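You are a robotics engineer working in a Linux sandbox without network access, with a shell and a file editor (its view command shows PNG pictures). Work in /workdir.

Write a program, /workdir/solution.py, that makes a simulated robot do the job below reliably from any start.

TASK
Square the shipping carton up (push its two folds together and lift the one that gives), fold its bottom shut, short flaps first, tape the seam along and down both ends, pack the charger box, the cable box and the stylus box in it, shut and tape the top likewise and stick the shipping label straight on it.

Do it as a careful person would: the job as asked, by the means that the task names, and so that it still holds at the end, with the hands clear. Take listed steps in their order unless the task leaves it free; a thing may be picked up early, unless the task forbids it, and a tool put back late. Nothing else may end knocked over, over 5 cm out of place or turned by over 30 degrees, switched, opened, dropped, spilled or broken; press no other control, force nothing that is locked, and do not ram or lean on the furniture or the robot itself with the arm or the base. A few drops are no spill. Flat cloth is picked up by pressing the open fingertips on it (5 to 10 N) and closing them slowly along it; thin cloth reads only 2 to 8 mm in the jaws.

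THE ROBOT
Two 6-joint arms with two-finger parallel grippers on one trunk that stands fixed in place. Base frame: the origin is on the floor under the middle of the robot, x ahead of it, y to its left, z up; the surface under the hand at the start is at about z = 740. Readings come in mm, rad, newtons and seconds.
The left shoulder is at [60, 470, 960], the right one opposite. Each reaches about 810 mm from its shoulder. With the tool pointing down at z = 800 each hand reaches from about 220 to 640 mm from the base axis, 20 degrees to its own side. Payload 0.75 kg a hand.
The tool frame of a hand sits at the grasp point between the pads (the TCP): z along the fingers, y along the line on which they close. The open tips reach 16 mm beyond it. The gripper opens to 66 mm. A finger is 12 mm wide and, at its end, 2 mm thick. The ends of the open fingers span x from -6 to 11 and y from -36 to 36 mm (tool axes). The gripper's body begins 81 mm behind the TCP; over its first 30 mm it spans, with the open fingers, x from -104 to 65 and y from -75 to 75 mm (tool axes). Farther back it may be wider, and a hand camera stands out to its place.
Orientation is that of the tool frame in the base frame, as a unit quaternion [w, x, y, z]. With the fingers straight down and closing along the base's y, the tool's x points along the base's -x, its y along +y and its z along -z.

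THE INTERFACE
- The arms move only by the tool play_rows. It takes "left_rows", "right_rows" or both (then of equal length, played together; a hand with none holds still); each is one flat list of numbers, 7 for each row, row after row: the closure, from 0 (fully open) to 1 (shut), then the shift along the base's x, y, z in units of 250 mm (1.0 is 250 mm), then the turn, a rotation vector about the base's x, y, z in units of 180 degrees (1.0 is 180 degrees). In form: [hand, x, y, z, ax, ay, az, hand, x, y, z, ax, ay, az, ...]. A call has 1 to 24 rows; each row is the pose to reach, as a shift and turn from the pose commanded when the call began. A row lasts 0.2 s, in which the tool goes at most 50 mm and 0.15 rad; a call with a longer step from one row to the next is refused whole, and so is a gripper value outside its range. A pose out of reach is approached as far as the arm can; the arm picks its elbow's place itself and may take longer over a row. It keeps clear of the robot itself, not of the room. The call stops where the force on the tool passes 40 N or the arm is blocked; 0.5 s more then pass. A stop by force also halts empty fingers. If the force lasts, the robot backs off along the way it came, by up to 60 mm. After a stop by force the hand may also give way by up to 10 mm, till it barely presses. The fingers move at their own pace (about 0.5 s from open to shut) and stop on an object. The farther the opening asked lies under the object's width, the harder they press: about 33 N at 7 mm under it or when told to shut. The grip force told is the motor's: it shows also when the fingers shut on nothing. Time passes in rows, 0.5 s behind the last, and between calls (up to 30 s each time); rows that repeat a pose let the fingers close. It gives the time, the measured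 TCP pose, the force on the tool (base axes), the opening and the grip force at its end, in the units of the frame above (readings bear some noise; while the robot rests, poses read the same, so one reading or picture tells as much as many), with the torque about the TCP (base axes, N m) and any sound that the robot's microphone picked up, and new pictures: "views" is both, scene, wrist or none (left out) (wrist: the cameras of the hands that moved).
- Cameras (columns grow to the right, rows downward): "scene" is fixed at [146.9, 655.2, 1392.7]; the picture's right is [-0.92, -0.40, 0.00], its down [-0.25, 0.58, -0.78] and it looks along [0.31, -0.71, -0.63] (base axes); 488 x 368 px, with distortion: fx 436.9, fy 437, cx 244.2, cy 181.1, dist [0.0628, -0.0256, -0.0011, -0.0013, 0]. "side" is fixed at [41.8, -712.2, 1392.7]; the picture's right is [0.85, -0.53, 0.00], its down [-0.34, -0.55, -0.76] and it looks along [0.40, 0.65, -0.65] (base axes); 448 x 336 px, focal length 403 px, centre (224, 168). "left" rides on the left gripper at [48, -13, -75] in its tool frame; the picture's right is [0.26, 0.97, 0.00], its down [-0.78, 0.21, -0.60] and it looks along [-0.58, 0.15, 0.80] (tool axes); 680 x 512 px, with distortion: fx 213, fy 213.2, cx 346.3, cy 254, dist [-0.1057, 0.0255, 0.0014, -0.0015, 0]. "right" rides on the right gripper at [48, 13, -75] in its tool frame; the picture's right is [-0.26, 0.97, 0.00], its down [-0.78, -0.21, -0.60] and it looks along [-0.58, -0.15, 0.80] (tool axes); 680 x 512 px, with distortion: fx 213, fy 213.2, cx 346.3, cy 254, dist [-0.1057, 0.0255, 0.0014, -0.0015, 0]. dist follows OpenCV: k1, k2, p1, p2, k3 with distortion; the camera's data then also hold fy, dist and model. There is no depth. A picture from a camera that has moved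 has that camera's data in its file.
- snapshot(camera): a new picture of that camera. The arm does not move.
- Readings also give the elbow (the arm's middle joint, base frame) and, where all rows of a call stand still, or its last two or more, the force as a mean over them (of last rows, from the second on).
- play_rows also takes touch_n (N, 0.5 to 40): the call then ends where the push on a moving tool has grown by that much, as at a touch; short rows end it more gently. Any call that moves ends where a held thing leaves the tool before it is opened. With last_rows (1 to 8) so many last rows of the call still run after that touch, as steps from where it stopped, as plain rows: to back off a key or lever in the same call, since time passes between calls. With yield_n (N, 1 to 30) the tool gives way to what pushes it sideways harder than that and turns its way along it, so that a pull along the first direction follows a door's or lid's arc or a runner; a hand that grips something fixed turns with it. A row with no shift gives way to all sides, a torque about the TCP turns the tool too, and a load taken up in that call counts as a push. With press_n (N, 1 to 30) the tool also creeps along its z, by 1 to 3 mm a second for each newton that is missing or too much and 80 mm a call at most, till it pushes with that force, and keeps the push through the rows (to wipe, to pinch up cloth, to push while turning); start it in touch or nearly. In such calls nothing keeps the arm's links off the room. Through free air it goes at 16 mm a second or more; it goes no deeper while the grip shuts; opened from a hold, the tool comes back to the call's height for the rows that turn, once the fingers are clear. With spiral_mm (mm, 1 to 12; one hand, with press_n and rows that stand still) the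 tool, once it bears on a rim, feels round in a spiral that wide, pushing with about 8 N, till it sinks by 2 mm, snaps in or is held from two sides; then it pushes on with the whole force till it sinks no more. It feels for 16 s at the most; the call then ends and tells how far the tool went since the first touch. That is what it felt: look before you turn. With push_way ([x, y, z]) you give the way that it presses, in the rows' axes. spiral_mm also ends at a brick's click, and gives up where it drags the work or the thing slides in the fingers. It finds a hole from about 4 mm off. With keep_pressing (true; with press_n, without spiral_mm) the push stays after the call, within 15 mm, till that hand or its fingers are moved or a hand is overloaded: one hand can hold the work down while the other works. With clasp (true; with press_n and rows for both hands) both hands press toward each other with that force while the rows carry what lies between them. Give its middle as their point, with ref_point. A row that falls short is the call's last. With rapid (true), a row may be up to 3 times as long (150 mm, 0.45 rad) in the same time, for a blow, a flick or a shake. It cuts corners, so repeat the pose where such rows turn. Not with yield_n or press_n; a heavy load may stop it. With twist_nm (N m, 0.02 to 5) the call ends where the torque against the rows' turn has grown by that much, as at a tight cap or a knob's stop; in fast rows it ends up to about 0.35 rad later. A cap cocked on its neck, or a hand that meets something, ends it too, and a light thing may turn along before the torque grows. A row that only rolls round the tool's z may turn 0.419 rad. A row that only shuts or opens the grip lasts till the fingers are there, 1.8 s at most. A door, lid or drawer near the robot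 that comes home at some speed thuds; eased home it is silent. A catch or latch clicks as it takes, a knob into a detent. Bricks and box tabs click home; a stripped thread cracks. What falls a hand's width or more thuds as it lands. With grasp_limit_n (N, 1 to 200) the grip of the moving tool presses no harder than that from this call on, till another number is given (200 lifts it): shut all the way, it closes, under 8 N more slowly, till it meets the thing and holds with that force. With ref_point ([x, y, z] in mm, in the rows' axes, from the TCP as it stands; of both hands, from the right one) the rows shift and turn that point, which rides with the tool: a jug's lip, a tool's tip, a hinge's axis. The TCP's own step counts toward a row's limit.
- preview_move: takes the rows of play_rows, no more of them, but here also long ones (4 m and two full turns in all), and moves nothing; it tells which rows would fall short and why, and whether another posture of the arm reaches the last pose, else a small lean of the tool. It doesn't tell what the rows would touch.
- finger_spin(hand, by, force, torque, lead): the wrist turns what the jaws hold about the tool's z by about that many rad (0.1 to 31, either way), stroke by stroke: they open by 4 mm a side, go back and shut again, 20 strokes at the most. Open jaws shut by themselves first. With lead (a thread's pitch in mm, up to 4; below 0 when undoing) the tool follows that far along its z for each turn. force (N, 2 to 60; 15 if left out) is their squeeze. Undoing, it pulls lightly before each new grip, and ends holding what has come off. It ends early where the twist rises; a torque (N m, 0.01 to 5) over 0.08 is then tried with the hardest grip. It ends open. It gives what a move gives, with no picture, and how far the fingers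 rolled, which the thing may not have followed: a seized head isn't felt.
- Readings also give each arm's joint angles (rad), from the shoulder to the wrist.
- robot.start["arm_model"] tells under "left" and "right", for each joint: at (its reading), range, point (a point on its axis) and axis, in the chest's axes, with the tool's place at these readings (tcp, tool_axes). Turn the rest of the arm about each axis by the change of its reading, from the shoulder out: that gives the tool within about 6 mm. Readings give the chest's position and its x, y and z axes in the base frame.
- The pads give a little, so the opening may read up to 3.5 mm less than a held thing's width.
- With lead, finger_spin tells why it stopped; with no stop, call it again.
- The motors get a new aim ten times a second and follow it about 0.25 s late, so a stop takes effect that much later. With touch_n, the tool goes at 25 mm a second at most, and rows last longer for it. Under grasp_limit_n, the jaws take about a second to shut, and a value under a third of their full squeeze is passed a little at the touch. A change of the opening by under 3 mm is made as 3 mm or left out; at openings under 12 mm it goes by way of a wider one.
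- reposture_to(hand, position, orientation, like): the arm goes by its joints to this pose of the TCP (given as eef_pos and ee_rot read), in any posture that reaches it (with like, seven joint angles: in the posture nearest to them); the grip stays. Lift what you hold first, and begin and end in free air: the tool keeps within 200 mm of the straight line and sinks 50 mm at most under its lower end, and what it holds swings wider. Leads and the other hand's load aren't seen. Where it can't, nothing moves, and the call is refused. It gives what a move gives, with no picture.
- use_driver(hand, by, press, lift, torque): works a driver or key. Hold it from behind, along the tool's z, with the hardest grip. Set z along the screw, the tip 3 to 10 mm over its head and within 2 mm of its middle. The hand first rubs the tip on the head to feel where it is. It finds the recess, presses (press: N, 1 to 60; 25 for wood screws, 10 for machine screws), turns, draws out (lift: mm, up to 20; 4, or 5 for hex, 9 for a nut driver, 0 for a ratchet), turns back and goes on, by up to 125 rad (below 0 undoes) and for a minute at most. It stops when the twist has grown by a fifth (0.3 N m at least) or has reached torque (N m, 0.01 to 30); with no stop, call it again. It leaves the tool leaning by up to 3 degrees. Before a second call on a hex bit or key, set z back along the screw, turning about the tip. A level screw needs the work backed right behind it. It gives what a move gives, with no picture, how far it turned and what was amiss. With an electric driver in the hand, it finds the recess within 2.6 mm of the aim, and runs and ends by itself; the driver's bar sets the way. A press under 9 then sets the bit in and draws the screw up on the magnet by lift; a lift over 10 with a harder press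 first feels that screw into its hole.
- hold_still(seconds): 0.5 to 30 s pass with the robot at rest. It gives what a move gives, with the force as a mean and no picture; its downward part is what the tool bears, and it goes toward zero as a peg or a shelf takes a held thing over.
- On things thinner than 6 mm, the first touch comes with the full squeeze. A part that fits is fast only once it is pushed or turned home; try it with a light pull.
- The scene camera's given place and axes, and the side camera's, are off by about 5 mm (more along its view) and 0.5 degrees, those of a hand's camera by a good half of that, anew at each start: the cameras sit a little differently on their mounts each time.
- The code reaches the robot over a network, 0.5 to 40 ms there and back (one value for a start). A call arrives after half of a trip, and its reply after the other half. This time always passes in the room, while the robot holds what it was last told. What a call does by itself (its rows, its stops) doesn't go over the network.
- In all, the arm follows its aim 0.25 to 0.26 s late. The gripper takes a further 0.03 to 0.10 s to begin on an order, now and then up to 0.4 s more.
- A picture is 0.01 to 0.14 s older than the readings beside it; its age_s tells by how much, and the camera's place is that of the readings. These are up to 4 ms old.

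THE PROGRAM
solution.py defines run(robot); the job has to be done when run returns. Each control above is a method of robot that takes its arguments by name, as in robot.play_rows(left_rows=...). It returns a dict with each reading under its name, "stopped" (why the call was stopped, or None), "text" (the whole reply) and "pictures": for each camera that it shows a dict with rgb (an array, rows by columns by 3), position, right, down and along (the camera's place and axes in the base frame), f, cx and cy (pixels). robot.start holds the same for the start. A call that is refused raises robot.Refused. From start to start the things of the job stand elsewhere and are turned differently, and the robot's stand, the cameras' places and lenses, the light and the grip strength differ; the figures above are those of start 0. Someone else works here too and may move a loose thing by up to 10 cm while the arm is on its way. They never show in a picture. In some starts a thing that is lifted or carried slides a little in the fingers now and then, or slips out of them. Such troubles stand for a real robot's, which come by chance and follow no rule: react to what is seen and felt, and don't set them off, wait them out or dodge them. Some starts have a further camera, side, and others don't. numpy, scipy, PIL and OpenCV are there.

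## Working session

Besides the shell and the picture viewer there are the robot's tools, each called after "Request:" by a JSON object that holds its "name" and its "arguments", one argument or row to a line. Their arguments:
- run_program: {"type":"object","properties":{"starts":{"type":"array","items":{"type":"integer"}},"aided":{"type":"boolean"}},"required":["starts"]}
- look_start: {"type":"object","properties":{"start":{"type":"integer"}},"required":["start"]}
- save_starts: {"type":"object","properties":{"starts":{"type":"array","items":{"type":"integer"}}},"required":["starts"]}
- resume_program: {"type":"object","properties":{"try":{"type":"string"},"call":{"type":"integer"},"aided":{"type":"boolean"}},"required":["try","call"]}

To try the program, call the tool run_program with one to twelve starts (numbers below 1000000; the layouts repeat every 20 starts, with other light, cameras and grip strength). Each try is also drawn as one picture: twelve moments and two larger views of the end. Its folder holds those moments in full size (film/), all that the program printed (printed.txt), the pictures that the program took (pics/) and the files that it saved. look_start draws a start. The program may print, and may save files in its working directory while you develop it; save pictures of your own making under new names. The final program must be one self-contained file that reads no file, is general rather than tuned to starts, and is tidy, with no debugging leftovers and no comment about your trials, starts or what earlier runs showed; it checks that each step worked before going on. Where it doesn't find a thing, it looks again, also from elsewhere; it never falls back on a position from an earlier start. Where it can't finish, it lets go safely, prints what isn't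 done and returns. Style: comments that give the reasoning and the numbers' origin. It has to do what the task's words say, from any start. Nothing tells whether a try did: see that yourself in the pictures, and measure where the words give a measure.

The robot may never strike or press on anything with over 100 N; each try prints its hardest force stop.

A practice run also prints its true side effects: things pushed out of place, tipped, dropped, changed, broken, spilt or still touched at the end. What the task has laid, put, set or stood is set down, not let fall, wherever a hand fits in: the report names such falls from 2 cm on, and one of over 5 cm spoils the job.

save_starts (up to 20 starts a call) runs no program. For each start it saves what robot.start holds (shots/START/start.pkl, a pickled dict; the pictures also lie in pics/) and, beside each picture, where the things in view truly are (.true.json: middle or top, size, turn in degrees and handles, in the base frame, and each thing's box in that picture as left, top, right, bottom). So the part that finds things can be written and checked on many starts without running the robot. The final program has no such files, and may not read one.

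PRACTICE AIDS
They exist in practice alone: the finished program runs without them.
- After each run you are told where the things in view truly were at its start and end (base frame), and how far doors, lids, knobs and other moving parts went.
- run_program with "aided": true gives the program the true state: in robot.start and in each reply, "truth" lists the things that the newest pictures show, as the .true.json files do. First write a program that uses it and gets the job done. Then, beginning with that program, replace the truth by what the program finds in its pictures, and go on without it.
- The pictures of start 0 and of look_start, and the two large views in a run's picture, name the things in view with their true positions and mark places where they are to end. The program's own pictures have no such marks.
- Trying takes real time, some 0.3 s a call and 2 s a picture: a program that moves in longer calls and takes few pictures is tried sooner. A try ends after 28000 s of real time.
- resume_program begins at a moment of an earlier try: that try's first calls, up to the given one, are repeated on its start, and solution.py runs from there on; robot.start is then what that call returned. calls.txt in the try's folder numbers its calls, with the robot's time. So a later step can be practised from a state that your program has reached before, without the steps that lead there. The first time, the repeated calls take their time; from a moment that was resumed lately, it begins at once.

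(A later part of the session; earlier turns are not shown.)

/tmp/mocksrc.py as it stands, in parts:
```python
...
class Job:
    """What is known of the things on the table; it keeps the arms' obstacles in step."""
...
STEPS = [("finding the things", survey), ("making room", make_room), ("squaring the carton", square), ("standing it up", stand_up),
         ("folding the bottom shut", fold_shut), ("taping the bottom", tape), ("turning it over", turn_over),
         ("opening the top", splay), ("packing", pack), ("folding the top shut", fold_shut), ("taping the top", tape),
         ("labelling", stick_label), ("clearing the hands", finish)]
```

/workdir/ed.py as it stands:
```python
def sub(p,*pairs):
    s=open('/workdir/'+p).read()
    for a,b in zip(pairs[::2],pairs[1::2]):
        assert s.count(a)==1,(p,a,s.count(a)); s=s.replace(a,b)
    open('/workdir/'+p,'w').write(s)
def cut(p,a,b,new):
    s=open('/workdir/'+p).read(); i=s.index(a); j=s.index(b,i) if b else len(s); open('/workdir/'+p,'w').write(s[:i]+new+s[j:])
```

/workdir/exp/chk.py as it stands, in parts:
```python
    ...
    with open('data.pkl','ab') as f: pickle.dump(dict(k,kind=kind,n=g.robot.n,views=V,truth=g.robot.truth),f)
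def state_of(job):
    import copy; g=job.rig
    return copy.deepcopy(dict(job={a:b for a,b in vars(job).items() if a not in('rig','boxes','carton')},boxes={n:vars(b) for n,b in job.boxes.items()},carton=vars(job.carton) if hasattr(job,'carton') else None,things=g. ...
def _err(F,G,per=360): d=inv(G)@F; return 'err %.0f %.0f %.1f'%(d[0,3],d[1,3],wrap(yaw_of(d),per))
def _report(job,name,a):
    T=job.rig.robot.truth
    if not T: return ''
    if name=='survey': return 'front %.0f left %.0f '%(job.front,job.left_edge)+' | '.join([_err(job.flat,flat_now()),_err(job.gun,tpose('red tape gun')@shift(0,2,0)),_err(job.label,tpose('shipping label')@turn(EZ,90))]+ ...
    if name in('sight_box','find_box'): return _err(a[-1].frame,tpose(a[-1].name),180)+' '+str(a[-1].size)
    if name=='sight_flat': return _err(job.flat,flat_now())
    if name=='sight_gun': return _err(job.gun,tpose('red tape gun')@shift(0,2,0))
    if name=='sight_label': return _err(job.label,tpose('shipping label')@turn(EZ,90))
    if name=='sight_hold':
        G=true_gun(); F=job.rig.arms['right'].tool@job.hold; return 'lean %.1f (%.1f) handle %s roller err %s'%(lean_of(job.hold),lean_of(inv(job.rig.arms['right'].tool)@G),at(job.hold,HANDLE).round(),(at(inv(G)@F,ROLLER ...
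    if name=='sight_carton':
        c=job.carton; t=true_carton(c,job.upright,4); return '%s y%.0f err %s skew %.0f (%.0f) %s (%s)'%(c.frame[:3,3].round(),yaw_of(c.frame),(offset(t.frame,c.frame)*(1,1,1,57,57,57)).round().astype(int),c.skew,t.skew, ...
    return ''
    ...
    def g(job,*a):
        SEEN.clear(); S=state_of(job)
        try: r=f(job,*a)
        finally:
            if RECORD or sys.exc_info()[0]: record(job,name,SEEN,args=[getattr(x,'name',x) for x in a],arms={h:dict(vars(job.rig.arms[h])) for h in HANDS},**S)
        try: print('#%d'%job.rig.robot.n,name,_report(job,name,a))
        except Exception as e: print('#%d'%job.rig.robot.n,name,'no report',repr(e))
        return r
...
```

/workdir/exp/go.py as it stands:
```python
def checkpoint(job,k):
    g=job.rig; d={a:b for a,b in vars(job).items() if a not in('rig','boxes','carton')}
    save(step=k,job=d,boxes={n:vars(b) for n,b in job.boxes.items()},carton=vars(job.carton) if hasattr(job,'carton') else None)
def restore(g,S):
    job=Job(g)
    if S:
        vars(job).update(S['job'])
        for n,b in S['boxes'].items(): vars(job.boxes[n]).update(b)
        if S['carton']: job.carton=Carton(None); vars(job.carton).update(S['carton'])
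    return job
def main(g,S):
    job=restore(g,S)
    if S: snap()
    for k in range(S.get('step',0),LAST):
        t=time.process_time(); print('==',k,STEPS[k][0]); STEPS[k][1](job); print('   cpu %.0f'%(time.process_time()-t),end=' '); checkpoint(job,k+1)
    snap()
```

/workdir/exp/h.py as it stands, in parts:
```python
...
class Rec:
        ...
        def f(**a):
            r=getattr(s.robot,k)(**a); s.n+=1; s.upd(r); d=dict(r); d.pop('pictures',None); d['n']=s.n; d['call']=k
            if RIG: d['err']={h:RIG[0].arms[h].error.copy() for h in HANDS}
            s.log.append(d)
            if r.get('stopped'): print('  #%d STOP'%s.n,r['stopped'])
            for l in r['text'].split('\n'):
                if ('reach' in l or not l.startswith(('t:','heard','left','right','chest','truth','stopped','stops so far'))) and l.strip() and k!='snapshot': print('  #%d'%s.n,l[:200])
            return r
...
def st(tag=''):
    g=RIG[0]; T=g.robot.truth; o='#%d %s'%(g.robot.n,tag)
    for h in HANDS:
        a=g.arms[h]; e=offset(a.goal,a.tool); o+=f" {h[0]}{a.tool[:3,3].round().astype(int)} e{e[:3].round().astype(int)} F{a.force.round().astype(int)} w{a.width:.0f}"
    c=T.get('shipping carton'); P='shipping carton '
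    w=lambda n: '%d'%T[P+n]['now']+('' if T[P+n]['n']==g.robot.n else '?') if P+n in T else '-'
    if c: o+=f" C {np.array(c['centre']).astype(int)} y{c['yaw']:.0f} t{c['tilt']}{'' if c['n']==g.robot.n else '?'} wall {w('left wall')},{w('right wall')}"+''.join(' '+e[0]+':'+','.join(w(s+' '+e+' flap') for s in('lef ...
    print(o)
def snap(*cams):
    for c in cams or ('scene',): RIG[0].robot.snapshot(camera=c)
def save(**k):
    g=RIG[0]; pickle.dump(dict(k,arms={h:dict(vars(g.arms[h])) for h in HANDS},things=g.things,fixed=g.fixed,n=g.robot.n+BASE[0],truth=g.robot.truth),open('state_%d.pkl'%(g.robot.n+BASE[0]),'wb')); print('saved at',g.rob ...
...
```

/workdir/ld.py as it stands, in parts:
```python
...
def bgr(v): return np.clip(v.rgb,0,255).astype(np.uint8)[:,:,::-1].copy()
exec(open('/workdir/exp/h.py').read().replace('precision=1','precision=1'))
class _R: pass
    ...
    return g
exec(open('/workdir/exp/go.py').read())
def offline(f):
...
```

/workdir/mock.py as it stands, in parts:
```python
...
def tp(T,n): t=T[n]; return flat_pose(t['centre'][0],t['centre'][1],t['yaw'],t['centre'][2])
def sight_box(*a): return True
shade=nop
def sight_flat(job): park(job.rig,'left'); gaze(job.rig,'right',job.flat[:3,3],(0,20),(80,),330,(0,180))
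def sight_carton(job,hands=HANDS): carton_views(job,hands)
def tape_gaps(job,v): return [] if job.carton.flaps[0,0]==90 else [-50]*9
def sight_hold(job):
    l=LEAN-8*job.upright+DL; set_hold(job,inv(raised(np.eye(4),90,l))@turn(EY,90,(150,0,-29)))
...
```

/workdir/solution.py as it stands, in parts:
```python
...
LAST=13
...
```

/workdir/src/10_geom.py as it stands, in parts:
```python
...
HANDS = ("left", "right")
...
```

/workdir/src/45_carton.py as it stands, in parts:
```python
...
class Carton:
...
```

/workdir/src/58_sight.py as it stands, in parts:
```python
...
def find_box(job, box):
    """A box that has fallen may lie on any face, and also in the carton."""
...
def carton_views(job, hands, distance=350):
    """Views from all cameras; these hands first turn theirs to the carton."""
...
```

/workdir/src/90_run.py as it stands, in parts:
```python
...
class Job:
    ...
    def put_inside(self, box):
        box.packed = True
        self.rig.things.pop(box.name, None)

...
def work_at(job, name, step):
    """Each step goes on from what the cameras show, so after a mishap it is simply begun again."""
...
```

```bash
cd /workdir && sed -i 's/job\.upright/job.carton.turned/g' src/*.py exp/chk.py mock.py && python3 - <<'E'
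from ed import *
cut('exp/h.py','def checkpoint(job,k):',None,'''def state_of(job):
    import copy; g=job.rig
    return copy.deepcopy(dict(job={a:b for a,b in vars(job).items() if a not in('rig','boxes','carton','doubts')},boxes={n:vars(b) for n,b in job.boxes.items()},carton=vars(job.carton) if job.carton else None,things=g.things,fixed=g.fixed,doubts=[vars(c) for c in job.doubts]))
def checkpoint(job,k): save(step=k,**state_of(job))
def restore(g,S):
    job=Job(g)
    if S:
        vars(job).update(S['job'])
        for n,b in S['boxes'].items(): vars(job.boxes[n]).update(b)
        if S['carton']: job.carton=Carton(None); vars(job.carton).update(S['carton'])
    return job
''')
cut('exp/chk.py','def state_of(job):','def _err(','')
open('exp/go.py','w').write('''_back_off=back_off
def back_off(job):
    import traceback; e=sys.exc_info(); print('#%d TROUBLE'%job.rig.robot.n,repr(e[1]),' '.join('%s:%d'%(f.name,f.lineno) for f in traceback.extract_tb(e[2]))); st(); snap(); _back_off(job)
def main(g,S):
    job=restore(g,S)
    if S: snap()
    for k in range(S.get('step',0),LAST):
        t=time.process_time(); print('==',k,STEPS[k][0]); ok=work_at(job,*STEPS[k]); print('   cpu %.0f t %.0f'%(time.process_time()-t,g.reply['t']),end=' ')
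        if not ok: print('GAVE UP at',STEPS[k][0]); print('GAVE UP at',STEPS[k][0],file=sys.__stdout__); break
        checkpoint(job,k+1)
    snap()
''')
sub('mock.py',"def sight_box(*a): return True","def sight_box(*a): return True\ndef find_box(job,box): job.put_inside(box)")
sub('mock.py',"def tape_gaps(job,v): return [] if job.carton.flaps[0,0]==90 else [-50]*9","def tape_gaps(job,v): return [] if job.carton.flaps[0,0]==90 else [-50]*9\ndef sight_carton(job,hands=HANDS): carton_views(job,hands); job.doubts=[]")
E
grep -n "def save" -A3 exp/h.py; ./mk20
```

```text
33:def save(**k):
34-    g=RIG[0]; pickle.dump(dict(k,arms={h:dict(vars(g.arms[h])) for h in HANDS},things=g.things,fixed=g.fixed,n=g.robot.n+BASE[0],truth=g.robot.truth),open('state_%d.pkl'%(g.robot.n+BASE[0]),'wb')); print('saved at',g.robot.n+BASE[0])
35-BASE=[0]
36-def run(robot):
0 7s packing: AttributeError("'NoneType' object has no attribute 'project'") in ['pack', 'carry', 'find_box', 'shows_inside'] ["standing it up 8 right ['stand_up:1630', 'robot']"]
1 7s packing: AttributeError("'NoneType' object has no attribute 'project'") in ['pack', 'carry', 'find_box', 'shows_inside'] ["standing it up 8 right ['stand_up:1630', 'robot']"]
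2 8s packing: AttributeError("'NoneType' object has no attribute 'project'") in ['pack', 'carry', 'find_box', 'shows_inside'] ["standing it up 8 right ['stand_up:1630', 'robot']"]
3 7s packing: AttributeError("'NoneType' object has no attribute 'project'") in ['pack', 'carry', 'find_box', 'shows_inside'] []
4 7s packing: AttributeError("'NoneType' object has no attribute 'project'") in ['pack', 'carry', 'find_box', 'shows_inside'] ["standing it up 8 right ['stand_up:1630', 'robot']"]
5 7s packing: AttributeError("'NoneType' object has no attribute 'project'") in ['pack', 'carry', 'find_box', 'shows_inside'] []
6 8s packing: AttributeError("'NoneType' object has no attribute 'project'") in ['pack', 'carry', 'find_box', 'shows_inside'] []
7 10s packing: AttributeError("'NoneType' object has no attribute 'project'") in ['pack', 'carry', 'find_box', 'shows_inside'] ["standing it up 8 right ['stand_up:1630', 'robot']"]
8 7s packing: AttributeError("'NoneType' object has no attribute 'project'") in ['pack', 'carry', 'find_box', 'shows_inside'] ["standing it up 8 right ['stand_up:1630', 'robot']"]
9 8s packing: AttributeError("'NoneType' object has no attribute 'project'") in ['pack', 'carry', 'find_box', 'shows_inside'] ["standing it up 8 right ['stand_up:1630', 'robot']"]
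10 8s packing: AttributeError("'NoneType' object has no attribute 'project'") in ['pack', 'carry', 'find_box', 'shows_inside'] []
11 7s packing: AttributeError("'NoneType' object has no attribute 'project'") in ['pack', 'carry', 'find_box', 'shows_inside'] ["standing it up 8 right ['stand_up:1630', 'robot']"]
12 7s packing: AttributeError("'NoneType' object has no attribute 'project'") in ['pack', 'carry', 'find_box', 'shows_inside'] []
13 7s packing: AttributeError("'NoneType' object has no attribute 'project'") in ['pack', 'carry', 'find_box', 'shows_inside'] ["standing it up 8 right ['stand_up:1630', 'robot']"]
14 6s packing: AttributeError("'NoneType' object has no attribute 'project'") in ['pack', 'carry', 'find_box', 'shows_inside'] []
15 8s packing: AttributeError("'NoneType' object has no attribute 'project'") in ['pack', 'carry', 'find_box', 'shows_inside'] ["squaring the carton 1 left ['clear_away:1467', 'put_aside:1458', 'carry:1416', 'robot']", "standing it up 8 right ['stand
16 7s packing: AttributeError("'NoneType' object has no attribute 'project'") in ['pack', 'carry', 'find_box', 'shows_inside'] []
17 8s packing: AttributeError("'NoneType' object has no attribute 'project'") in ['pack', 'carry', 'find_box', 'shows_inside'] ["standing it up 6 right ['stand_up:1629', 'robot']"]
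18 7s packing: AttributeError("'NoneType' object has no attribute 'project'") in ['pack', 'carry', 'find_box', 'shows_inside'] []
19 7s packing: AttributeError("'NoneType' object has no attribute 'project'") in ['pack', 'carry', 'find_box', 'shows_inside'] ["standing it up 8 right ['stand_up:1630', 'robot']"]Traceback (most recent call last):
  File "<stdin>", line 2, in <module>
  File "/workdir/ed.py", line 7, in cut
    s=open('/workdir/'+p).read(); i=s.index(a); j=s.index(b,i) if b else len(s); open('/workdir/'+p,'w').write(s[:i]+new+s[j:])
                                    ~~~~~~~^^^
ValueError: substring not found
```

```bash
cd /workdir && python3 - <<'E'
from ed import *
cut('exp/chk.py','def state_of(job):','def _err(','')
open('exp/go.py','w').write('''def state_of(job):
    import copy; g=job.rig
    return copy.deepcopy(dict(job={a:b for a,b in vars(job).items() if a not in('rig','boxes','carton','doubts')},boxes={n:vars(b) for n,b in job.boxes.items()},carton=vars(job.carton) if job.carton else None,things=g.things,fixed=g.fixed,doubts=[vars(c) for c in job.doubts]))
def checkpoint(job,k): save(step=k,**state_of(job))
def restore(g,S):
    job=Job(g)
    if S:
        vars(job).update(S['job'])
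        for n,b in S['boxes'].items(): vars(job.boxes[n]).update(b)
        if S['carton']: job.carton=Carton(None); vars(job.carton).update(S['carton'])
    return job
_back_off=back_off
def back_off(job):
    import traceback; e=sys.exc_info(); print('#%d TROUBLE'%job.rig.robot.n,repr(e[1]),' '.join('%s:%d'%(f.name,f.lineno) for f in traceback.extract_tb(e[2]))); st(); snap(); _back_off(job)
def main(g,S):
    job=restore(g,S)
    if S: snap()
    for k in range(S.get('step',0),LAST):
        t=time.process_time(); print('==',k,STEPS[k][0]); ok=work_at(job,*STEPS[k]); print('   cpu %.0f t %.0f'%(time.process_time()-t,g.reply['t']),end=' ')
        if not ok: print('GAVE UP at',STEPS[k][0]); print('GAVE UP at',STEPS[k][0],file=sys.__stdout__); break
        checkpoint(job,k+1)
    snap()
''')
sub('mock.py',"def sight_box(*a): return True","def sight_box(*a): return True\ndef find_box(job,box): job.put_inside(box)")
sub('mock.py',"def sight_carton(job,hands=HANDS): carton_views(job,hands)","def sight_carton(job,hands=HANDS): carton_views(job,hands); job.doubts=[]")
E
./mk20 | sed 's/"standing it up [678] right[^"]*"//'
```

```text
0 14s ok [, "taping the top 0 right ['tape:2042', 'tack:2030', 'roll:1952']"]
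1 14s ok [, "packing 7 right ['pack:1492', 'carry:1416', 'robot']", "taping the top 0 right ['tape:2042', 'tack:2030', 'roll:1952']"]
2 15s ok [, "taping the top 0 right ['tape:2042', 'tack:2030', 'roll:1952']"]
3 14s ok []
4 14s ok [, "taping the top 0 right ['tape:2042', 'tack:2030', 'roll:1952']"]
5 13s ok ["taping the top 0 right ['tape:2042', 'tack:2030', 'roll:1952']"]
6 15s ok []
7 16s ok [, "taping the top 0 right ['tape:2042', 'tack:2030', 'roll:1952']"]
8 13s ok [, "packing -2 left ['pack:1492', 'put_aside:1458', 'carry:1416', 'robot']", "taping the top 0 right ['tape:2042', 'tack:2030', 'roll:1952']"]
9 14s ok [, "packing 7 right ['pack:1492', 'carry:1416', 'robot']", "taping the top 0 right ['tape:2042', 'tack:2030', 'roll:1952']", "labelling 3 left ['robot']"]
10 15s ok ["taping the top 0 right ['tape:2042', 'tack:2030', 'roll:1952']"]
11 15s ok [, "taping the top 0 right ['tape:2042', 'tack:2030', 'roll:1952']"]
12 14s ok ["taping the top 0 right ['tape:2042', 'tack:2030', 'roll:1952']"]
13 14s ok [, "taping the top 0 right ['tape:2042', 'tack:2030', 'roll:1952']"]
14 12s ok ["taping the top 0 right ['tape:2042', 'tack:2030', 'roll:1952']"]
15 14s ok ["squaring the carton 1 left ['clear_away:1467', 'put_aside:1458', 'carry:1416', 'robot']", , "packing 7 right ['pack:1492', 'carry:1416', 'robot']", "taping the top 0 right ['tape:2042', '
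16 13s ok []
17 14s ok []
18 13s ok []
19 13s ok [, "packing 7 right ['pack:1492', 'carry:1416', 'robot']", "taping the top 0 right ['tape:2042', 'tack:2030', 'roll:1952']"]
```

```bash
cd /workdir && ./go 12 && echo built && df -h /workdir | tail -1 && du -sh runs
```

```text
built
/dev/vda        252G  3.9G   78G   5% /
2.3G	runs
```

Request:
{"name": "run_program", "arguments": {
  "starts": [1,2,3,4,5,6,7,8],
  "aided": true
}}

```text
start 1: the program ran to its end; ended at 674 s after 378 calls; force stops 2, the hardest at 44 N; side effects: none; picture: runs/087_start1/film.png
truly, at the start (base frame, mm): shipping carton middle [321.0, -224.0, 742.0], turned -91.0 degrees; charger box middle [348.0, -23.0, 758.0], turned -114.0 degrees; shipping carton inside top [276.0, -223.0, 818.0], turned -91.0 degrees; cable box middle [455.0, 173.0, 752.0], turned 0.0 degrees; stylus box middle [251.0, 68.0, 751.0], turned -93.0 degrees; shipping label middle [526.0, 45.0, 815.0], turned -124.0 degrees; shipping carton back wall middle [317.0, -374.0, 751.0], turned to 178.0 degrees (shut 90.0, open 0.0); shipping carton back top flap middle [406.0, -376.0, 751.0], turned to 0.0 degrees (shut 90.0, open 0.0); shipping carton right wall middle [317.0, -410.0, 744.0], turned to 2.0 degrees (shut 90.0, open 0.0); shipping carton back bottom flap middle [229.0, -372.0, 751.0], turned to 0.0 degrees (shut 90.0, open 0.0); shipping carton right top flap middle [402.0, -411.0, 744.0], turned to -0.0 degrees (shut 90.0, open 0.0); shipping carton front top flap middle [410.0, -227.0, 742.0], turned to 0.0 degrees (shut 90.0, open 0.0); shipping carton left wall middle [322.0, -189.0, 748.0], turned to 2.0 degrees (shut 90.0, open 0.0); shipping carton right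 bottom flap middle [232.0, -407.0, 744.0], turned to -0.0 degrees (shut 90.0, open 0.0); shipping carton left top flap middle [407.0, -191.0, 748.0], turned to 0.0 degrees (shut 90.0, open 0.0); shipping carton front bottom flap middle [232.0, -222.0, 742.0], turned to 0.0 degrees (shut 90.0, open 0.0)
truly, at the end (base frame, mm): shipping carton middle [313.0, -135.0, 866.0], turned -45.0 degrees; charger box middle [304.0, 203.0, 758.0], turned 180.0 degrees; shipping carton inside top [368.0, -81.0, 911.0], turned -45.0 degrees; cable box middle [455.0, 173.0, 752.0], turned 0.0 degrees; stylus box middle [310.0, 261.0, 751.0], turned 0.0 degrees; shipping label middle [526.0, 45.0, 815.0], turned -124.0 degrees; shipping carton front bottom flap middle [313.0, -135.0, 955.0], turned to -0.0 degrees (shut 90.0, open 0.0); shipping carton right bottom flap middle [455.0, -171.0, 951.0], turned to 1.4 degrees (shut 90.0, open 0.0); shipping carton right wall middle [456.0, -172.0, 866.0], turned to 78.5 degrees (shut 90.0, open 0.0); shipping carton back bottom flap middle [442.0, -49.0, 955.0], turned to -1.3 degrees (shut 90.0, open 0.0); shipping carton left bottom flap middle [298.0, -12.0, 951.0], turned to -1.0 degrees (shut 90.0, open 0.0); shipping carton front top flap middle [314.0, -135.0, 778.0], turned to 0.9 degrees (shut 90.0, open 0.0); shipping carton right top flap middle [455.0, -171.0, 782.0], turned to 1.4 degrees (shut 90.0, open 0.0); shipping carton back wall middle [441.0, -50.0, 866.0], turned to 101.5 degrees (shut 90.0, open 0.0); shipping carton left wall middle [299.0, -13.0, 866.0], turned to 78.5 degrees (shut 90.0, open 0.0); leaflet middle [653.0, -343.0, 873.0], turned -87.0 degrees
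truly, parts that move: shipping carton back wall turns from 90 (shut) to 0 (open) degrees: 178 at the start, 45.4 to 178 on the way, 101.5 at the end; shipping carton back top flap turns from 90 (shut) to 0 (open) degrees: 0 at the start, -1.2 to 0.4 on the way, -0.3 at the end; shipping carton right wall turns from 90 (shut) to 0 (open) degrees: 2 at the start, 2 to 134.6 on the way, 78.5 at the end; shipping carton back bottom flap turns from 90 (shut) to 0 (open) degrees: 0 at the start, -1.9 to 0 on the way, -1.3 at the end; shipping carton right top flap turns from 90 (shut) to 0 (open) degrees: -0 at the start, -0 to 1.4 on the way, 1.4 at the end; shipping carton front top flap turns from 90 (shut) to 0 (open) degrees: 0 at the start, 0 to 1.6 on the way, 0.9 at the end; shipping carton left wall turns from 90 (shut) to 0 (open) degrees: 2 at the start, 2 to 134.6 on the way, 78.5 at the end; shipping carton right bottom flap turns from 90 (shut) to 0 (open) degrees: -0 at the start, -0 to 1.6 on the way, 1.4 at the end
GAVE UP at folding the bottom shut

start 2: the program ran to its end; ended at 1411 s after 814 calls; force stops 0; side effects: none; picture: runs/087_start2/film.png
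truly, at the start (base frame, mm): shipping carton middle [378.0, -210.0, 742.0], turned -86.0 degrees; charger box middle [513.0, -29.0, 758.0], turned -168.0 degrees; shipping carton inside top [333.0, -214.0, 818.0], turned -86.0 degrees; cable box middle [337.0, 87.0, 752.0], turned 107.0 degrees; stylus box middle [270.0, 75.0, 751.0], turned -88.0 degrees; shipping label middle [485.0, 95.0, 815.0], turned -90.0 degrees; label feeder middle [511.0, 95.0, 777.0], turned -90.0 degrees; shipping carton front bottom flap middle [289.0, -217.0, 742.0], turned to 0.0 degrees (shut 90.0, open 0.0); shipping carton left bottom flap middle [291.0, -182.0, 748.0], turned to 0.0 degrees (shut 90.0, open 0.0); shipping carton left wall middle [375.0, -175.0, 748.0], turned to 2.0 degrees (shut 90.0, open 0.0); shipping carton back bottom flap middle [300.0, -366.0, 751.0], turned to 0.0 degrees (shut 90.0, open 0.0); shipping carton back wall middle [389.0, -360.0, 751.0], turned to 178.0 degrees (shut 90.0, open 0.0); shipping carton right bottom flap middle [307.0, -401.0, 744.0], turned to -0.0 degrees (shut 90.0, open 0.0); shipping carton right wall middle [391.0, -395.0, 744.0], turned to 2.0 degrees (shut 90.0, open 0.0); shipping carton left top flap middle [460.0, -169.0, 748.0], turned to 0.0 degrees (shut 90.0, open 0.0); shipping carton front top flap middle [466.0, -204.0, 742.0], turned to 0.0 degrees (shut 90.0, open 0.0)
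truly, at the end (base frame, mm): shipping carton middle [285.0, -202.0, 866.0], turned -82.0 degrees; charger box middle [306.0, 342.0, 758.0], turned 5.0 degrees; shipping carton inside top [361.0, -191.0, 911.0], turned -82.0 degrees; cable box middle [314.0, 261.0, 752.0], turned -180.0 degrees; stylus box middle [317.0, 202.0, 751.0], turned 0.0 degrees; shipping label middle [485.0, 95.0, 815.0], turned -90.0 degrees; shipping carton right bottom flap middle [374.0, -267.0, 912.0], turned to 92.1 degrees (shut 90.0, open 0.0); shipping carton right wall middle [378.0, -305.0, 866.0], turned to 87.4 degrees (shut 90.0, open 0.0); shipping carton front bottom flap middle [323.0, -197.0, 917.0], turned to 90.4 degrees (shut 90.0, open 0.0); shipping carton back bottom flap middle [400.0, -192.0, 917.0], turned to 90.4 degrees (shut 90.0, open 0.0); shipping carton left bottom flap middle [349.0, -122.0, 912.0], turned to 92.0 degrees (shut 90.0, open 0.0); shipping carton back wall middle [438.0, -186.0, 866.0], turned to 92.6 degrees (shut 90.0, open 0.0); shipping carton right top flap middle [378.0, -305.0, 782.0], turned to -0.0 degrees (shut 90.0, open 0.0); shipping carton front top flap middle [286.0, -202.0, 778.0], turned to 1.4 degrees (shut 90.0, open 0.0); shipping carton left wall middle [345.0, -84.0, 866.0], turned to 87.4 degrees (shut 90.0, open 0.0); shipping carton back top flap middle [437.0, -186.0, 778.0], turned to 0.7 degrees (shut 90.0, open 0.0)
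truly, parts that move: shipping carton front bottom flap turns from 90 (shut) to 0 (open) degrees: 0 at the start, -0.3 to 90.4 on the way, 90.4 at the end; shipping carton left bottom flap turns from 90 (shut) to 0 (open) degrees: 0 at the start, 0 to 151.1 on the way, 92 at the end; shipping carton left wall turns from 90 (shut) to 0 (open) degrees: 2 at the start, 2 to 135 on the way, 87.4 at the end; shipping carton back bottom flap turns from 90 (shut) to 0 (open) degrees: 0 at the start, -2.1 to 90.4 on the way, 90.4 at the end; shipping carton back wall turns from 90 (shut) to 0 (open) degrees: 178 at the start, 45 to 178 on the way, 92.6 at the end; shipping carton right bottom flap turns from 90 (shut) to 0 (open) degrees: -0 at the start, -0 to 152.2 on the way, 92.1 at the end; shipping carton right wall turns from 90 (shut) to 0 (open) degrees: 2 at the start, 2 to 135 on the way, 87.4 at the end; shipping carton left top flap turns from 90 (shut) to 0 (open) degrees: 0 at the start, 0 to 0 on the way, -0 at the end
GAVE UP at taping the bottom

start 3: the program ran to its end; ended at 379 s after 234 calls; force stops 0; side effects: none; picture: runs/087_start3/film.png
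truly, at the start (base frame, mm): charger box middle [494.0, -3.0, 758.0], turned -95.0 degrees; shipping carton inside top [410.0, -166.0, 818.0], turned -109.0 degrees; cable box middle [555.0, 233.0, 752.0], turned 54.0 degrees; stylus box middle [392.0, 132.0, 751.0], turned -102.0 degrees; shipping label middle [624.0, 64.0, 815.0], turned -88.0 degrees; shipping carton left bottom flap middle [383.0, -120.0, 748.0], turned to 0.0 degrees (shut 90.0, open 0.0); shipping carton front bottom flap middle [368.0, -152.0, 742.0], turned to 0.0 degrees (shut 90.0, open 0.0); shipping carton back bottom flap middle [320.0, -294.0, 751.0], turned to 0.0 degrees (shut 90.0, open 0.0); shipping carton left wall middle [463.0, -147.0, 748.0], turned to 2.0 degrees (shut 90.0, open 0.0); shipping carton right bottom flap middle [313.0, -329.0, 744.0], turned to -0.0 degrees (shut 90.0, open 0.0); shipping carton back wall middle [404.0, -322.0, 751.0], turned to 178.0 degrees (shut 90.0, open 0.0); shipping carton right wall middle [393.0, -356.0, 744.0], turned to 2.0 degrees (shut 90.0, open 0.0); shipping carton left top flap middle [544.0, -174.0, 748.0], turned to 0.0 degrees (shut 90.0, open 0.0); shipping carton front top flap middle [536.0, -209.0, 742.0], turned to 0.0 degrees (shut 90.0, open 0.0); shipping carton back top flap middle [489.0, -351.0, 751.0], turned to 0.0 degrees (shut 90.0, open 0.0); shipping carton right top flap middle [474.0, -383.0, 744.0], turned to -0.0 degrees (shut 90.0, open 0.0)
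truly, at the end (base frame, mm): shipping carton middle [448.0, -187.0, 742.0], turned -106.0 degrees; charger box middle [404.0, 182.0, 758.0], turned -179.0 degrees; shipping carton inside top [405.0, -175.0, 818.0], turned -106.0 degrees; cable box middle [555.0, 233.0, 752.0], turned 54.0 degrees; stylus box middle [410.0, 262.0, 751.0], turned 1.0 degrees; shipping label middle [624.0, 64.0, 815.0], turned -88.0 degrees; shipping carton back bottom flap middle [321.0, -306.0, 751.0], turned to 0.1 degrees (shut 90.0, open 0.0); shipping carton right bottom flap middle [315.0, -341.0, 744.0], turned to 0.0 degrees (shut 90.0, open 0.0); shipping carton back wall middle [406.0, -331.0, 751.0], turned to 178.0 degrees (shut 90.0, open 0.0); shipping carton right wall middle [396.0, -365.0, 744.0], turned to 2.0 degrees (shut 90.0, open 0.0); shipping carton right top flap middle [478.0, -388.0, 744.0], turned to -0.0 degrees (shut 90.0, open 0.0); shipping carton back top flap middle [491.0, -356.0, 751.0], turned to 0.1 degrees (shut 90.0, open 0.0); shipping carton front bottom flap middle [363.0, -162.0, 742.0], turned to 0.0 degrees (shut 90.0, open 0.0); shipping carton left bottom flap middle [376.0, -130.0, 748.0], turned to 0.0 degrees (shut 90.0, open 0.0)
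truly, parts that move: shipping carton left bottom flap turns from 90 (shut) to 0 (open) degrees: 0 at the start, 0 to 0 on the way, 0 at the end; shipping carton front bottom flap turns from 90 (shut) to 0 (open) degrees: 0 at the start, 0 to 0 on the way, 0 at the end; shipping carton back bottom flap turns from 90 (shut) to 0 (open) degrees: 0 at the start, 0 to 0.1 on the way, 0.1 at the end; shipping carton left wall turns from 90 (shut) to 0 (open) degrees: 2 at the start, 2 to 15.6 on the way, 2 at the end; shipping carton right bottom flap turns from 90 (shut) to 0 (open) degrees: -0 at the start, -0 to -0 on the way, 0 at the end; shipping carton back wall turns from 90 (shut) to 0 (open) degrees: 178 at the start, 164.4 to 178 on the way, 178 at the end; shipping carton right wall turns from 90 (shut) to 0 (open) degrees: 2 at the start, 2 to 15.6 on the way, 2 at the end; shipping carton left top flap turns from 90 (shut) to 0 (open) degrees: 0 at the start, 0 to 0.1 on the way, 0.1 at the end
GAVE UP at squaring the carton

start 4: the program ran to its end; ended at 461 s after 297 calls; force stops 0; side effects: none; picture: runs/087_start4/film.png
truly, at the start (base frame, mm): shipping carton middle [375.0, -175.0, 742.0], turned -90.0 degrees; charger box middle [357.0, 4.0, 758.0], turned -106.0 degrees; shipping carton inside top [330.0, -175.0, 818.0], turned -90.0 degrees; cable box middle [392.0, 135.0, 752.0], turned 107.0 degrees; stylus box middle [252.0, 113.0, 751.0], turned -85.0 degrees; shipping label middle [485.0, 95.0, 815.0], turned -90.0 degrees; shipping carton back wall middle [375.0, -325.0, 751.0], turned to 178.0 degrees (shut 90.0, open 0.0); shipping carton back top flap middle [464.0, -325.0, 751.0], turned to 0.0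 degrees (shut 90.0, open 0.0); shipping carton right wall middle [375.0, -360.0, 744.0], turned to 2.0 degrees (shut 90.0, open 0.0); shipping carton right top flap middle [460.0, -360.0, 744.0], turned to -0.0 degrees (shut 90.0, open 0.0); label feeder middle [511.0, 95.0, 777.0], turned -90.0 degrees; shipping carton back bottom flap middle [286.0, -325.0, 751.0], turned to 0.0 degrees (shut 90.0, open 0.0); shipping carton front top flap middle [464.0, -175.0, 742.0], turned to 0.0 degrees (shut 90.0, open 0.0); shipping carton left wall middle [375.0, -140.0, 748.0], turned to 2.0 degrees (shut 90.0, open 0.0); shipping carton right bottom flap middle [290.0, -360.0, 744.0], turned to -0.0 degrees (shut 90.0, open 0.0); shipping carton left top flap middle [460.0, -140.0, 748.0], turned to 0.0 degrees (shut 90.0, open 0.0)
truly, at the end (base frame, mm): shipping carton middle [366.0, -177.0, 742.0], turned -89.0 degrees; charger box middle [298.0, 197.0, 758.0], turned 179.0 degrees; shipping carton inside top [321.0, -178.0, 818.0], turned -89.0 degrees; cable box middle [392.0, 135.0, 752.0], turned 107.0 degrees; stylus box middle [324.0, 257.0, 751.0], turned -1.0 degrees; shipping label middle [485.0, 95.0, 815.0], turned -90.0 degrees; shipping carton back bottom flap middle [280.0, -329.0, 751.0], turned to 0.0 degrees (shut 90.0, open 0.0); shipping carton right bottom flap middle [284.0, -364.0, 744.0], turned to -0.0 degrees (shut 90.0, open 0.0); shipping carton back wall middle [369.0, -327.0, 751.0], turned to 178.0 degrees (shut 90.0, open 0.0); shipping carton right wall middle [369.0, -363.0, 744.0], turned to 2.0 degrees (shut 90.0, open 0.0); shipping carton back top flap middle [458.0, -325.0, 751.0], turned to 0.0 degrees (shut 90.0, open 0.0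); shipping carton right top flap middle [454.0, -361.0, 744.0], turned to -0.0 degrees (shut 90.0, open 0.0); red tape gun middle [399.0, -586.0, 769.0], turned 10.0 degrees; shipping carton front bottom flap middle [277.0, -179.0, 742.0], turned to 0.1 degrees (shut 90.0, open 0.0); shipping carton left bottom flap middle [280.0, -144.0, 748.0], turned to 0.0 degrees (shut 90.0, open 0.0); shipping carton left wall middle [365.0, -142.0, 748.0], turned to 2.0 degrees (shut 90.0, open 0.0)
truly, parts that move: shipping carton back wall turns from 90 (shut) to 0 (open) degrees: 178 at the start, 178 to 178 on the way, 178 at the end; shipping carton back top flap turns from 90 (shut) to 0 (open) degrees: 0 at the start, 0 to 0 on the way, 0 at the end; shipping carton right wall turns from 90 (shut) to 0 (open) degrees: 2 at the start, 2 to 2 on the way, 2 at the end; shipping carton right top flap turns from 90 (shut) to 0 (open) degrees: -0 at the start, -0 to -0 on the way, -0 at the end; shipping carton back bottom flap turns from 90 (shut) to 0 (open) degrees: 0 at the start, 0 to 0 on the way, 0 at the end; shipping carton front top flap turns from 90 (shut) to 0 (open) degrees: 0 at the start, 0 to 0 on the way, 0 at the end; shipping carton left wall turns from 90 (shut) to 0 (open) degrees: 2 at the start, 2 to 2 on the way, 2 at the end; shipping carton right bottom flap turns from 90 (shut) to 0 (open) degrees: -0 at the start, -0 to -0 on the way, -0 at the end
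GAVE UP at squaring the carton

start 5: the program ran to its end; ended at 334 s after 202 calls; force stops 1, the hardest at 40 N; side effects: none; picture: runs/087_start5/film.png
truly, at the start (base frame, mm): shipping carton middle [434.0, -181.0, 742.0], turned -67.0 degrees; charger box middle [431.0, 33.0, 758.0], turned 176.0 degrees; shipping carton inside top [393.0, -198.0, 818.0], turned -67.0 degrees; cable box middle [444.0, 169.0, 752.0], turned 11.0 degrees; stylus box middle [314.0, 58.0, 751.0], turned -107.0 degrees; shipping label middle [597.0, 64.0, 815.0], turned -62.0 degrees; shipping carton left wall middle [420.0, -148.0, 748.0], turned to 2.0 degrees (shut 90.0, open 0.0); shipping carton left bottom flap middle [342.0, -181.0, 748.0], turned to 0.0 degrees (shut 90.0, open 0.0); shipping carton front bottom flap middle [352.0, -215.0, 742.0], turned to 0.0 degrees (shut 90.0, open 0.0); shipping carton left top flap middle [499.0, -115.0, 748.0], turned to 0.0 degrees (shut 90.0, open 0.0); shipping carton back bottom flap middle [410.0, -353.0, 751.0], turned to 0.0 degrees (shut 90.0, open 0.0); label feeder middle [620.0, 77.0, 777.0], turned -62.0 degrees; shipping carton back wall middle [492.0, -319.0, 751.0], turned to 178.0 degrees (shut 90.0, open 0.0); shipping carton front top flap middle [516.0, -146.0, 742.0], turned to 0.0 degrees (shut 90.0, open 0.0); shipping carton back top flap middle [574.0, -284.0, 751.0], turned to 0.0 degrees (shut 90.0, open 0.0); red tape gun middle [422.0, -557.0, 769.0], turned 7.0 degrees
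truly, at the end (base frame, mm): shipping carton middle [445.0, -168.0, 742.0], turned -74.0 degrees; charger box middle [319.0, 206.0, 758.0], turned -179.0 degrees; shipping carton inside top [403.0, -180.0, 818.0], turned -74.0 degrees; cable box middle [355.0, 325.0, 752.0], turned 1.0 degrees; stylus box middle [363.0, 266.0, 751.0], turned 2.0 degrees; shipping label middle [597.0, 64.0, 815.0], turned -62.0 degrees; shipping carton back bottom flap middle [402.0, -336.0, 751.0], turned to 0.1 degrees (shut 90.0, open 0.0); shipping carton back wall middle [487.0, -312.0, 751.0], turned to 178.0 degrees (shut 90.0, open 0.0); red tape gun middle [422.0, -557.0, 769.0], turned 7.0 degrees; shipping carton front bottom flap middle [360.0, -192.0, 742.0], turned to 0.1 degrees (shut 90.0, open 0.0); shipping carton left bottom flap middle [354.0, -158.0, 748.0], turned to 0.0 degrees (shut 90.0, open 0.0)
truly, parts that move: shipping carton left wall turns from 90 (shut) to 0 (open) degrees: 2 at the start, 2 to 2 on the way, 2 at the end; shipping carton left bottom flap turns from 90 (shut) to 0 (open) degrees: 0 at the start, 0 to 0 on the way, 0 at the end; shipping carton front bottom flap turns from 90 (shut) to 0 (open) degrees: 0 at the start, 0 to 0.1 on the way, 0.1 at the end; shipping carton left top flap turns from 90 (shut) to 0 (open) degrees: 0 at the start, 0 to 0 on the way, 0 at the end; shipping carton back bottom flap turns from 90 (shut) to 0 (open) degrees: 0 at the start, 0 to 0.1 on the way, 0.1 at the end; shipping carton back wall turns from 90 (shut) to 0 (open) degrees: 178 at the start, 178 to 178 on the way, 178 at the end; shipping carton front top flap turns from 90 (shut) to 0 (open) degrees: 0 at the start, 0 to 0.1 on the way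, 0.1 at the end; shipping carton back top flap turns from 90 (shut) to 0 (open) degrees: 0 at the start, 0 to 0 on the way, 0 at the end
GAVE UP at squaring the carton

start 6: the program ran to its end; ended at 458 s after 303 calls; force stops 0; side effects: none; picture: runs/087_start6/film.png
truly, at the start (base frame, mm): charger box middle [461.0, -119.0, 758.0], turned -162.0 degrees; shipping carton inside top [430.0, -275.0, 818.0], turned -90.0 degrees; cable box middle [495.0, 139.0, 752.0], turned 20.0 degrees; stylus box middle [425.0, 32.0, 751.0], turned 161.0 degrees; shipping label middle [585.0, -5.0, 815.0], turned -90.0 degrees; shipping carton front bottom flap middle [386.0, -275.0, 742.0], turned to 0.0 degrees (shut 90.0, open 0.0); shipping carton left bottom flap middle [390.0, -240.0, 748.0], turned to 0.0 degrees (shut 90.0, open 0.0); shipping carton back bottom flap middle [386.0, -425.0, 751.0], turned to 0.0 degrees (shut 90.0, open 0.0); shipping carton left wall middle [475.0, -240.0, 748.0], turned to 2.0 degrees (shut 90.0, open 0.0); shipping carton back wall middle [475.0, -425.0, 751.0], turned to 178.0 degrees (shut 90.0, open 0.0); shipping carton left top flap middle [560.0, -240.0, 748.0], turned to 0.0 degrees (shut 90.0, open 0.0); shipping carton front top flap middle [564.0, -275.0, 742.0], turned to 0.0 degrees (shut 90.0, open 0.0); shipping carton back top flap middle [564.0, -425.0, 751.0], turned to 0.0 degrees (shut 90.0, open 0.0); label feeder middle [611.0, -5.0, 777.0], turned -90.0 degrees; red tape gun middle [499.0, -686.0, 769.0], turned 10.0 degrees
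truly, at the end (base frame, mm): shipping carton middle [414.0, -260.0, 742.0], turned -94.0 degrees; charger box middle [409.0, 177.0, 758.0], turned -135.0 degrees; shipping carton inside top [370.0, -257.0, 818.0], turned -94.0 degrees; cable box middle [495.0, 139.0, 752.0], turned 20.0 degrees; stylus box middle [436.0, 255.0, 751.0], turned 180.0 degrees; shipping label middle [585.0, -5.0, 815.0], turned -90.0 degrees; shipping carton back bottom flap middle [315.0, -404.0, 751.0], turned to 0.0 degrees (shut 90.0, open 0.0); shipping carton back wall middle [404.0, -410.0, 751.0], turned to 178.0 degrees (shut 90.0, open 0.0); shipping carton front bottom flap middle [326.0, -254.0, 742.0], turned to 0.0 degrees (shut 90.0, open 0.0); shipping carton left bottom flap middle [332.0, -220.0, 748.0], turned to 0.0 degrees (shut 90.0, open 0.0); shipping carton back top flap middle [493.0, -416.0, 751.0], turned to 0.0 degrees (shut 90.0, open 0.0); shipping carton left wall middle [417.0, -225.0, 748.0], turned to 2.0 degrees (shut 90.0, open 0.0); shipping carton front top flap middle [503.0, -267.0, 742.0], turned to 0.0 degrees (shut 90.0, open 0.0); shipping carton left top flap middle [502.0, -231.0, 748.0], turned to 0.0 degrees (shut 90.0, open 0.0)
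truly, parts that move: shipping carton front bottom flap turns from 90 (shut) to 0 (open) degrees: 0 at the start, 0 to 0 on the way, 0 at the end; shipping carton left bottom flap turns from 90 (shut) to 0 (open) degrees: 0 at the start, 0 to 0 on the way, 0 at the end; shipping carton back bottom flap turns from 90 (shut) to 0 (open) degrees: 0 at the start, 0 to 0 on the way, 0 at the end; shipping carton left wall turns from 90 (shut) to 0 (open) degrees: 2 at the start, 2 to 2 on the way, 2 at the end; shipping carton back wall turns from 90 (shut) to 0 (open) degrees: 178 at the start, 178 to 178 on the way, 178 at the end; shipping carton left top flap turns from 90 (shut) to 0 (open) degrees: 0 at the start, 0 to 0 on the way, 0 at the end; shipping carton front top flap turns from 90 (shut) to 0 (open) degrees: 0 at the start, 0 to 0 on the way, 0 at the end; shipping carton back top flap turns from 90 (shut) to 0 (open) degrees: 0 at the start, 0 to 0 on the way, 0 at the end
GAVE UP at squaring the carton

start 7: the program ran to its end; ended at 413 s after 281 calls; force stops 1, the hardest at 43 N; side effects: none; picture: runs/087_start7/film.png
truly, at the start (base frame, mm): shipping carton middle [408.0, -272.0, 742.0], turned -75.0 degrees; charger box middle [394.0, -89.0, 758.0], turned -90.0 degrees; shipping carton inside top [364.0, -283.0, 818.0], turned -75.0 degrees; cable box middle [328.0, 116.0, 752.0], turned 4.0 degrees; stylus box middle [291.0, 17.0, 751.0], turned -175.0 degrees; shipping label middle [488.0, -12.0, 815.0], turned -98.0 degrees; shipping carton back wall middle [446.0, -416.0, 751.0], turned to 178.0 degrees (shut 90.0, open 0.0); shipping carton back top flap middle [532.0, -394.0, 751.0], turned to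 0.0 degrees (shut 90.0, open 0.0); shipping carton back bottom flap middle [360.0, -439.0, 751.0], turned to 0.0 degrees (shut 90.0, open 0.0); shipping carton left wall middle [398.0, -238.0, 748.0], turned to 2.0 degrees (shut 90.0, open 0.0); shipping carton front top flap middle [493.0, -249.0, 742.0], turned to 0.0 degrees (shut 90.0, open 0.0); shipping carton front bottom flap middle [322.0, -295.0, 742.0], turned to 0.0 degrees (shut 90.0, open 0.0); label feeder middle [514.0, -15.0, 777.0], turned -98.0 degrees; shipping carton left top flap middle [481.0, -216.0, 748.0], turned to 0.0 degrees (shut 90.0, open 0.0); shipping carton left bottom flap middle [316.0, -260.0, 748.0], turned to 0.0 degrees (shut 90.0, open 0.0); red tape gun middle [422.0, -658.0, 769.0], turned -8.0 degrees
truly, at the end (base frame, mm): shipping carton middle [379.0, -278.0, 742.0], turned -102.0 degrees; charger box middle [243.0, 186.0, 758.0], turned 90.0 degrees; shipping carton inside top [336.0, -269.0, 818.0], turned -102.0 degrees; cable box middle [328.0, 116.0, 752.0], turned 4.0 degrees; stylus box middle [319.0, 258.0, 751.0], turned 180.0 degrees; shipping label middle [488.0, -12.0, 815.0], turned -98.0 degrees; shipping carton back wall middle [349.0, -424.0, 751.0], turned to 178.0 degrees (shut 90.0, open 0.0); shipping carton back bottom flap middle [262.0, -406.0, 751.0], turned to 0.0 degrees (shut 90.0, open 0.0); shipping carton right wall middle [342.0, -459.0, 744.0], turned to 2.0 degrees (shut 90.0, open 0.0); shipping carton right bottom flap middle [258.0, -442.0, 744.0], turned to 0.0 degrees (shut 90.0, open 0.0); shipping carton back top flap middle [436.0, -443.0, 751.0], turned to 0.0 degrees (shut 90.0, open 0.0); shipping carton front bottom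 flap middle [292.0, -260.0, 742.0], turned to 0.1 degrees (shut 90.0, open 0.0); shipping carton right top flap middle [425.0, -476.0, 744.0], turned to 0.0 degrees (shut 90.0, open 0.0); shipping carton left wall middle [386.0, -243.0, 748.0], turned to 2.0 degrees (shut 90.0, open 0.0); shipping carton left bottom flap middle [303.0, -226.0, 748.0], turned to 0.0 degrees (shut 90.0, open 0.0); shipping carton front top flap middle [466.0, -296.0, 742.0], turned to 0.1 degrees (shut 90.0, open 0.0)
truly, parts that move: shipping carton back wall turns from 90 (shut) to 0 (open) degrees: 178 at the start, 178 to 178 on the way, 178 at the end; shipping carton back top flap turns from 90 (shut) to 0 (open) degrees: 0 at the start, 0 to 0 on the way, 0 at the end; shipping carton back bottom flap turns from 90 (shut) to 0 (open) degrees: 0 at the start, 0 to 0 on the way, 0 at the end; shipping carton left wall turns from 90 (shut) to 0 (open) degrees: 2 at the start, 2 to 2 on the way, 2 at the end; shipping carton front top flap turns from 90 (shut) to 0 (open) degrees: 0 at the start, 0 to 0.1 on the way, 0.1 at the end; shipping carton front bottom flap turns from 90 (shut) to 0 (open) degrees: 0 at the start, 0 to 0.1 on the way, 0.1 at the end; shipping carton left top flap turns from 90 (shut) to 0 (open) degrees: 0 at the start, 0 to 0 on the way, 0 at the end; shipping carton left bottom flap turns from 90 (shut) to 0 (open) degrees: 0 at the start, 0 to 0 on the way, 0 at the end
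GAVE UP at squaring the carton

start 8: the program ran to its end; ended at 491 s after 292 calls; force stops 0; side effects: none; picture: runs/087_start8/film.png
truly, at the start (base frame, mm): shipping carton middle [317.0, -161.0, 742.0], turned -65.0 degrees; charger box middle [313.0, 25.0, 758.0], turned -87.0 degrees; shipping carton inside top [277.0, -180.0, 818.0], turned -65.0 degrees; cable box middle [230.0, 209.0, 752.0], turned -72.0 degrees; stylus box middle [270.0, 110.0, 751.0], turned 10.0 degrees; shipping label middle [470.0, 54.0, 815.0], turned -70.0 degrees; shipping carton back top flap middle [461.0, -260.0, 751.0], turned to 0.0 degrees (shut 90.0, open 0.0); shipping carton back wall middle [380.0, -297.0, 751.0], turned to 178.0 degrees (shut 90.0, open 0.0); leaflet middle [633.0, -243.0, 873.0], turned -88.0 degrees; shipping carton front top flap middle [398.0, -124.0, 742.0], turned to 0.0 degrees (shut 90.0, open 0.0); shipping carton back bottom flap middle [299.0, -335.0, 751.0], turned to 0.0 degrees (shut 90.0, open 0.0); shipping carton left top flap middle [380.0, -94.0, 748.0], turned to 0.0 degrees (shut 90.0, open 0.0); shipping carton left wall middle [303.0, -129.0, 748.0], turned to 2.0 degrees (shut 90.0, open 0.0); shipping carton front bottom flap middle [237.0, -199.0, 742.0], turned to 0.0 degrees (shut 90.0, open 0.0); shipping carton left bottom flap middle [225.0, -165.0, 748.0], turned to 0.0 degrees (shut 90.0, open 0.0); label feeder middle [494.0, 63.0, 777.0], turned -70.0 degrees
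truly, at the end (base frame, mm): shipping carton middle [294.0, -183.0, 742.0], turned -76.0 degrees; charger box middle [295.0, 262.0, 758.0], turned -90.0 degrees; shipping carton inside top [251.0, -194.0, 818.0], turned -76.0 degrees; cable box middle [230.0, 209.0, 752.0], turned -72.0 degrees; stylus box middle [270.0, 110.0, 751.0], turned 10.0 degrees; shipping label middle [470.0, 54.0, 815.0], turned -70.0 degrees; shipping carton back wall middle [331.0, -328.0, 751.0], turned to 178.0 degrees (shut 90.0, open 0.0); shipping carton back bottom flap middle [245.0, -350.0, 751.0], turned to 0.0 degrees (shut 90.0, open 0.0); shipping carton back top flap middle [417.0, -306.0, 751.0], turned to 0.0 degrees (shut 90.0, open 0.0); red tape gun middle [350.0, -584.0, 769.0], turned 32.0 degrees; shipping carton front bottom flap middle [208.0, -205.0, 742.0], turned to 0.0 degrees (shut 90.0, open 0.0); shipping carton left wall middle [285.0, -149.0, 748.0], turned to 2.0 degrees (shut 90.0, open 0.0); shipping carton left bottom flap middle [203.0, -170.0, 748.0], turned to 0.0 degrees (shut 90.0, open 0.0); shipping carton front top flap middle [380.0, -161.0, 742.0], turned to 0.0 degrees (shut 90.0, open 0.0); shipping carton left top flap middle [368.0, -128.0, 748.0], turned to 0.0 degrees (shut 90.0, open 0.0); leaflet middle [633.0, -243.0, 873.0], turned -88.0 degrees
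truly, parts that move: shipping carton back top flap turns from 90 (shut) to 0 (open) degrees: 0 at the start, 0 to 0 on the way, 0 at the end; shipping carton back wall turns from 90 (shut) to 0 (open) degrees: 178 at the start, 178 to 178 on the way, 178 at the end; shipping carton front top flap turns from 90 (shut) to 0 (open) degrees: 0 at the start, 0 to 0 on the way, 0 at the end; shipping carton back bottom flap turns from 90 (shut) to 0 (open) degrees: 0 at the start, 0 to 0 on the way, 0 at the end; shipping carton left top flap turns from 90 (shut) to 0 (open) degrees: 0 at the start, 0 to 0 on the way, 0 at the end; shipping carton left wall turns from 90 (shut) to 0 (open) degrees: 2 at the start, 2 to 2 on the way, 2 at the end; shipping carton front bottom flap turns from 90 (shut) to 0 (open) degrees: 0 at the start, 0 to 0 on the way, 0 at the end; shipping carton left bottom flap turns from 90 (shut) to 0 (open) degrees: 0 at the start, 0 to 0 on the way, 0 at the end
GAVE UP at squaring the carton
```

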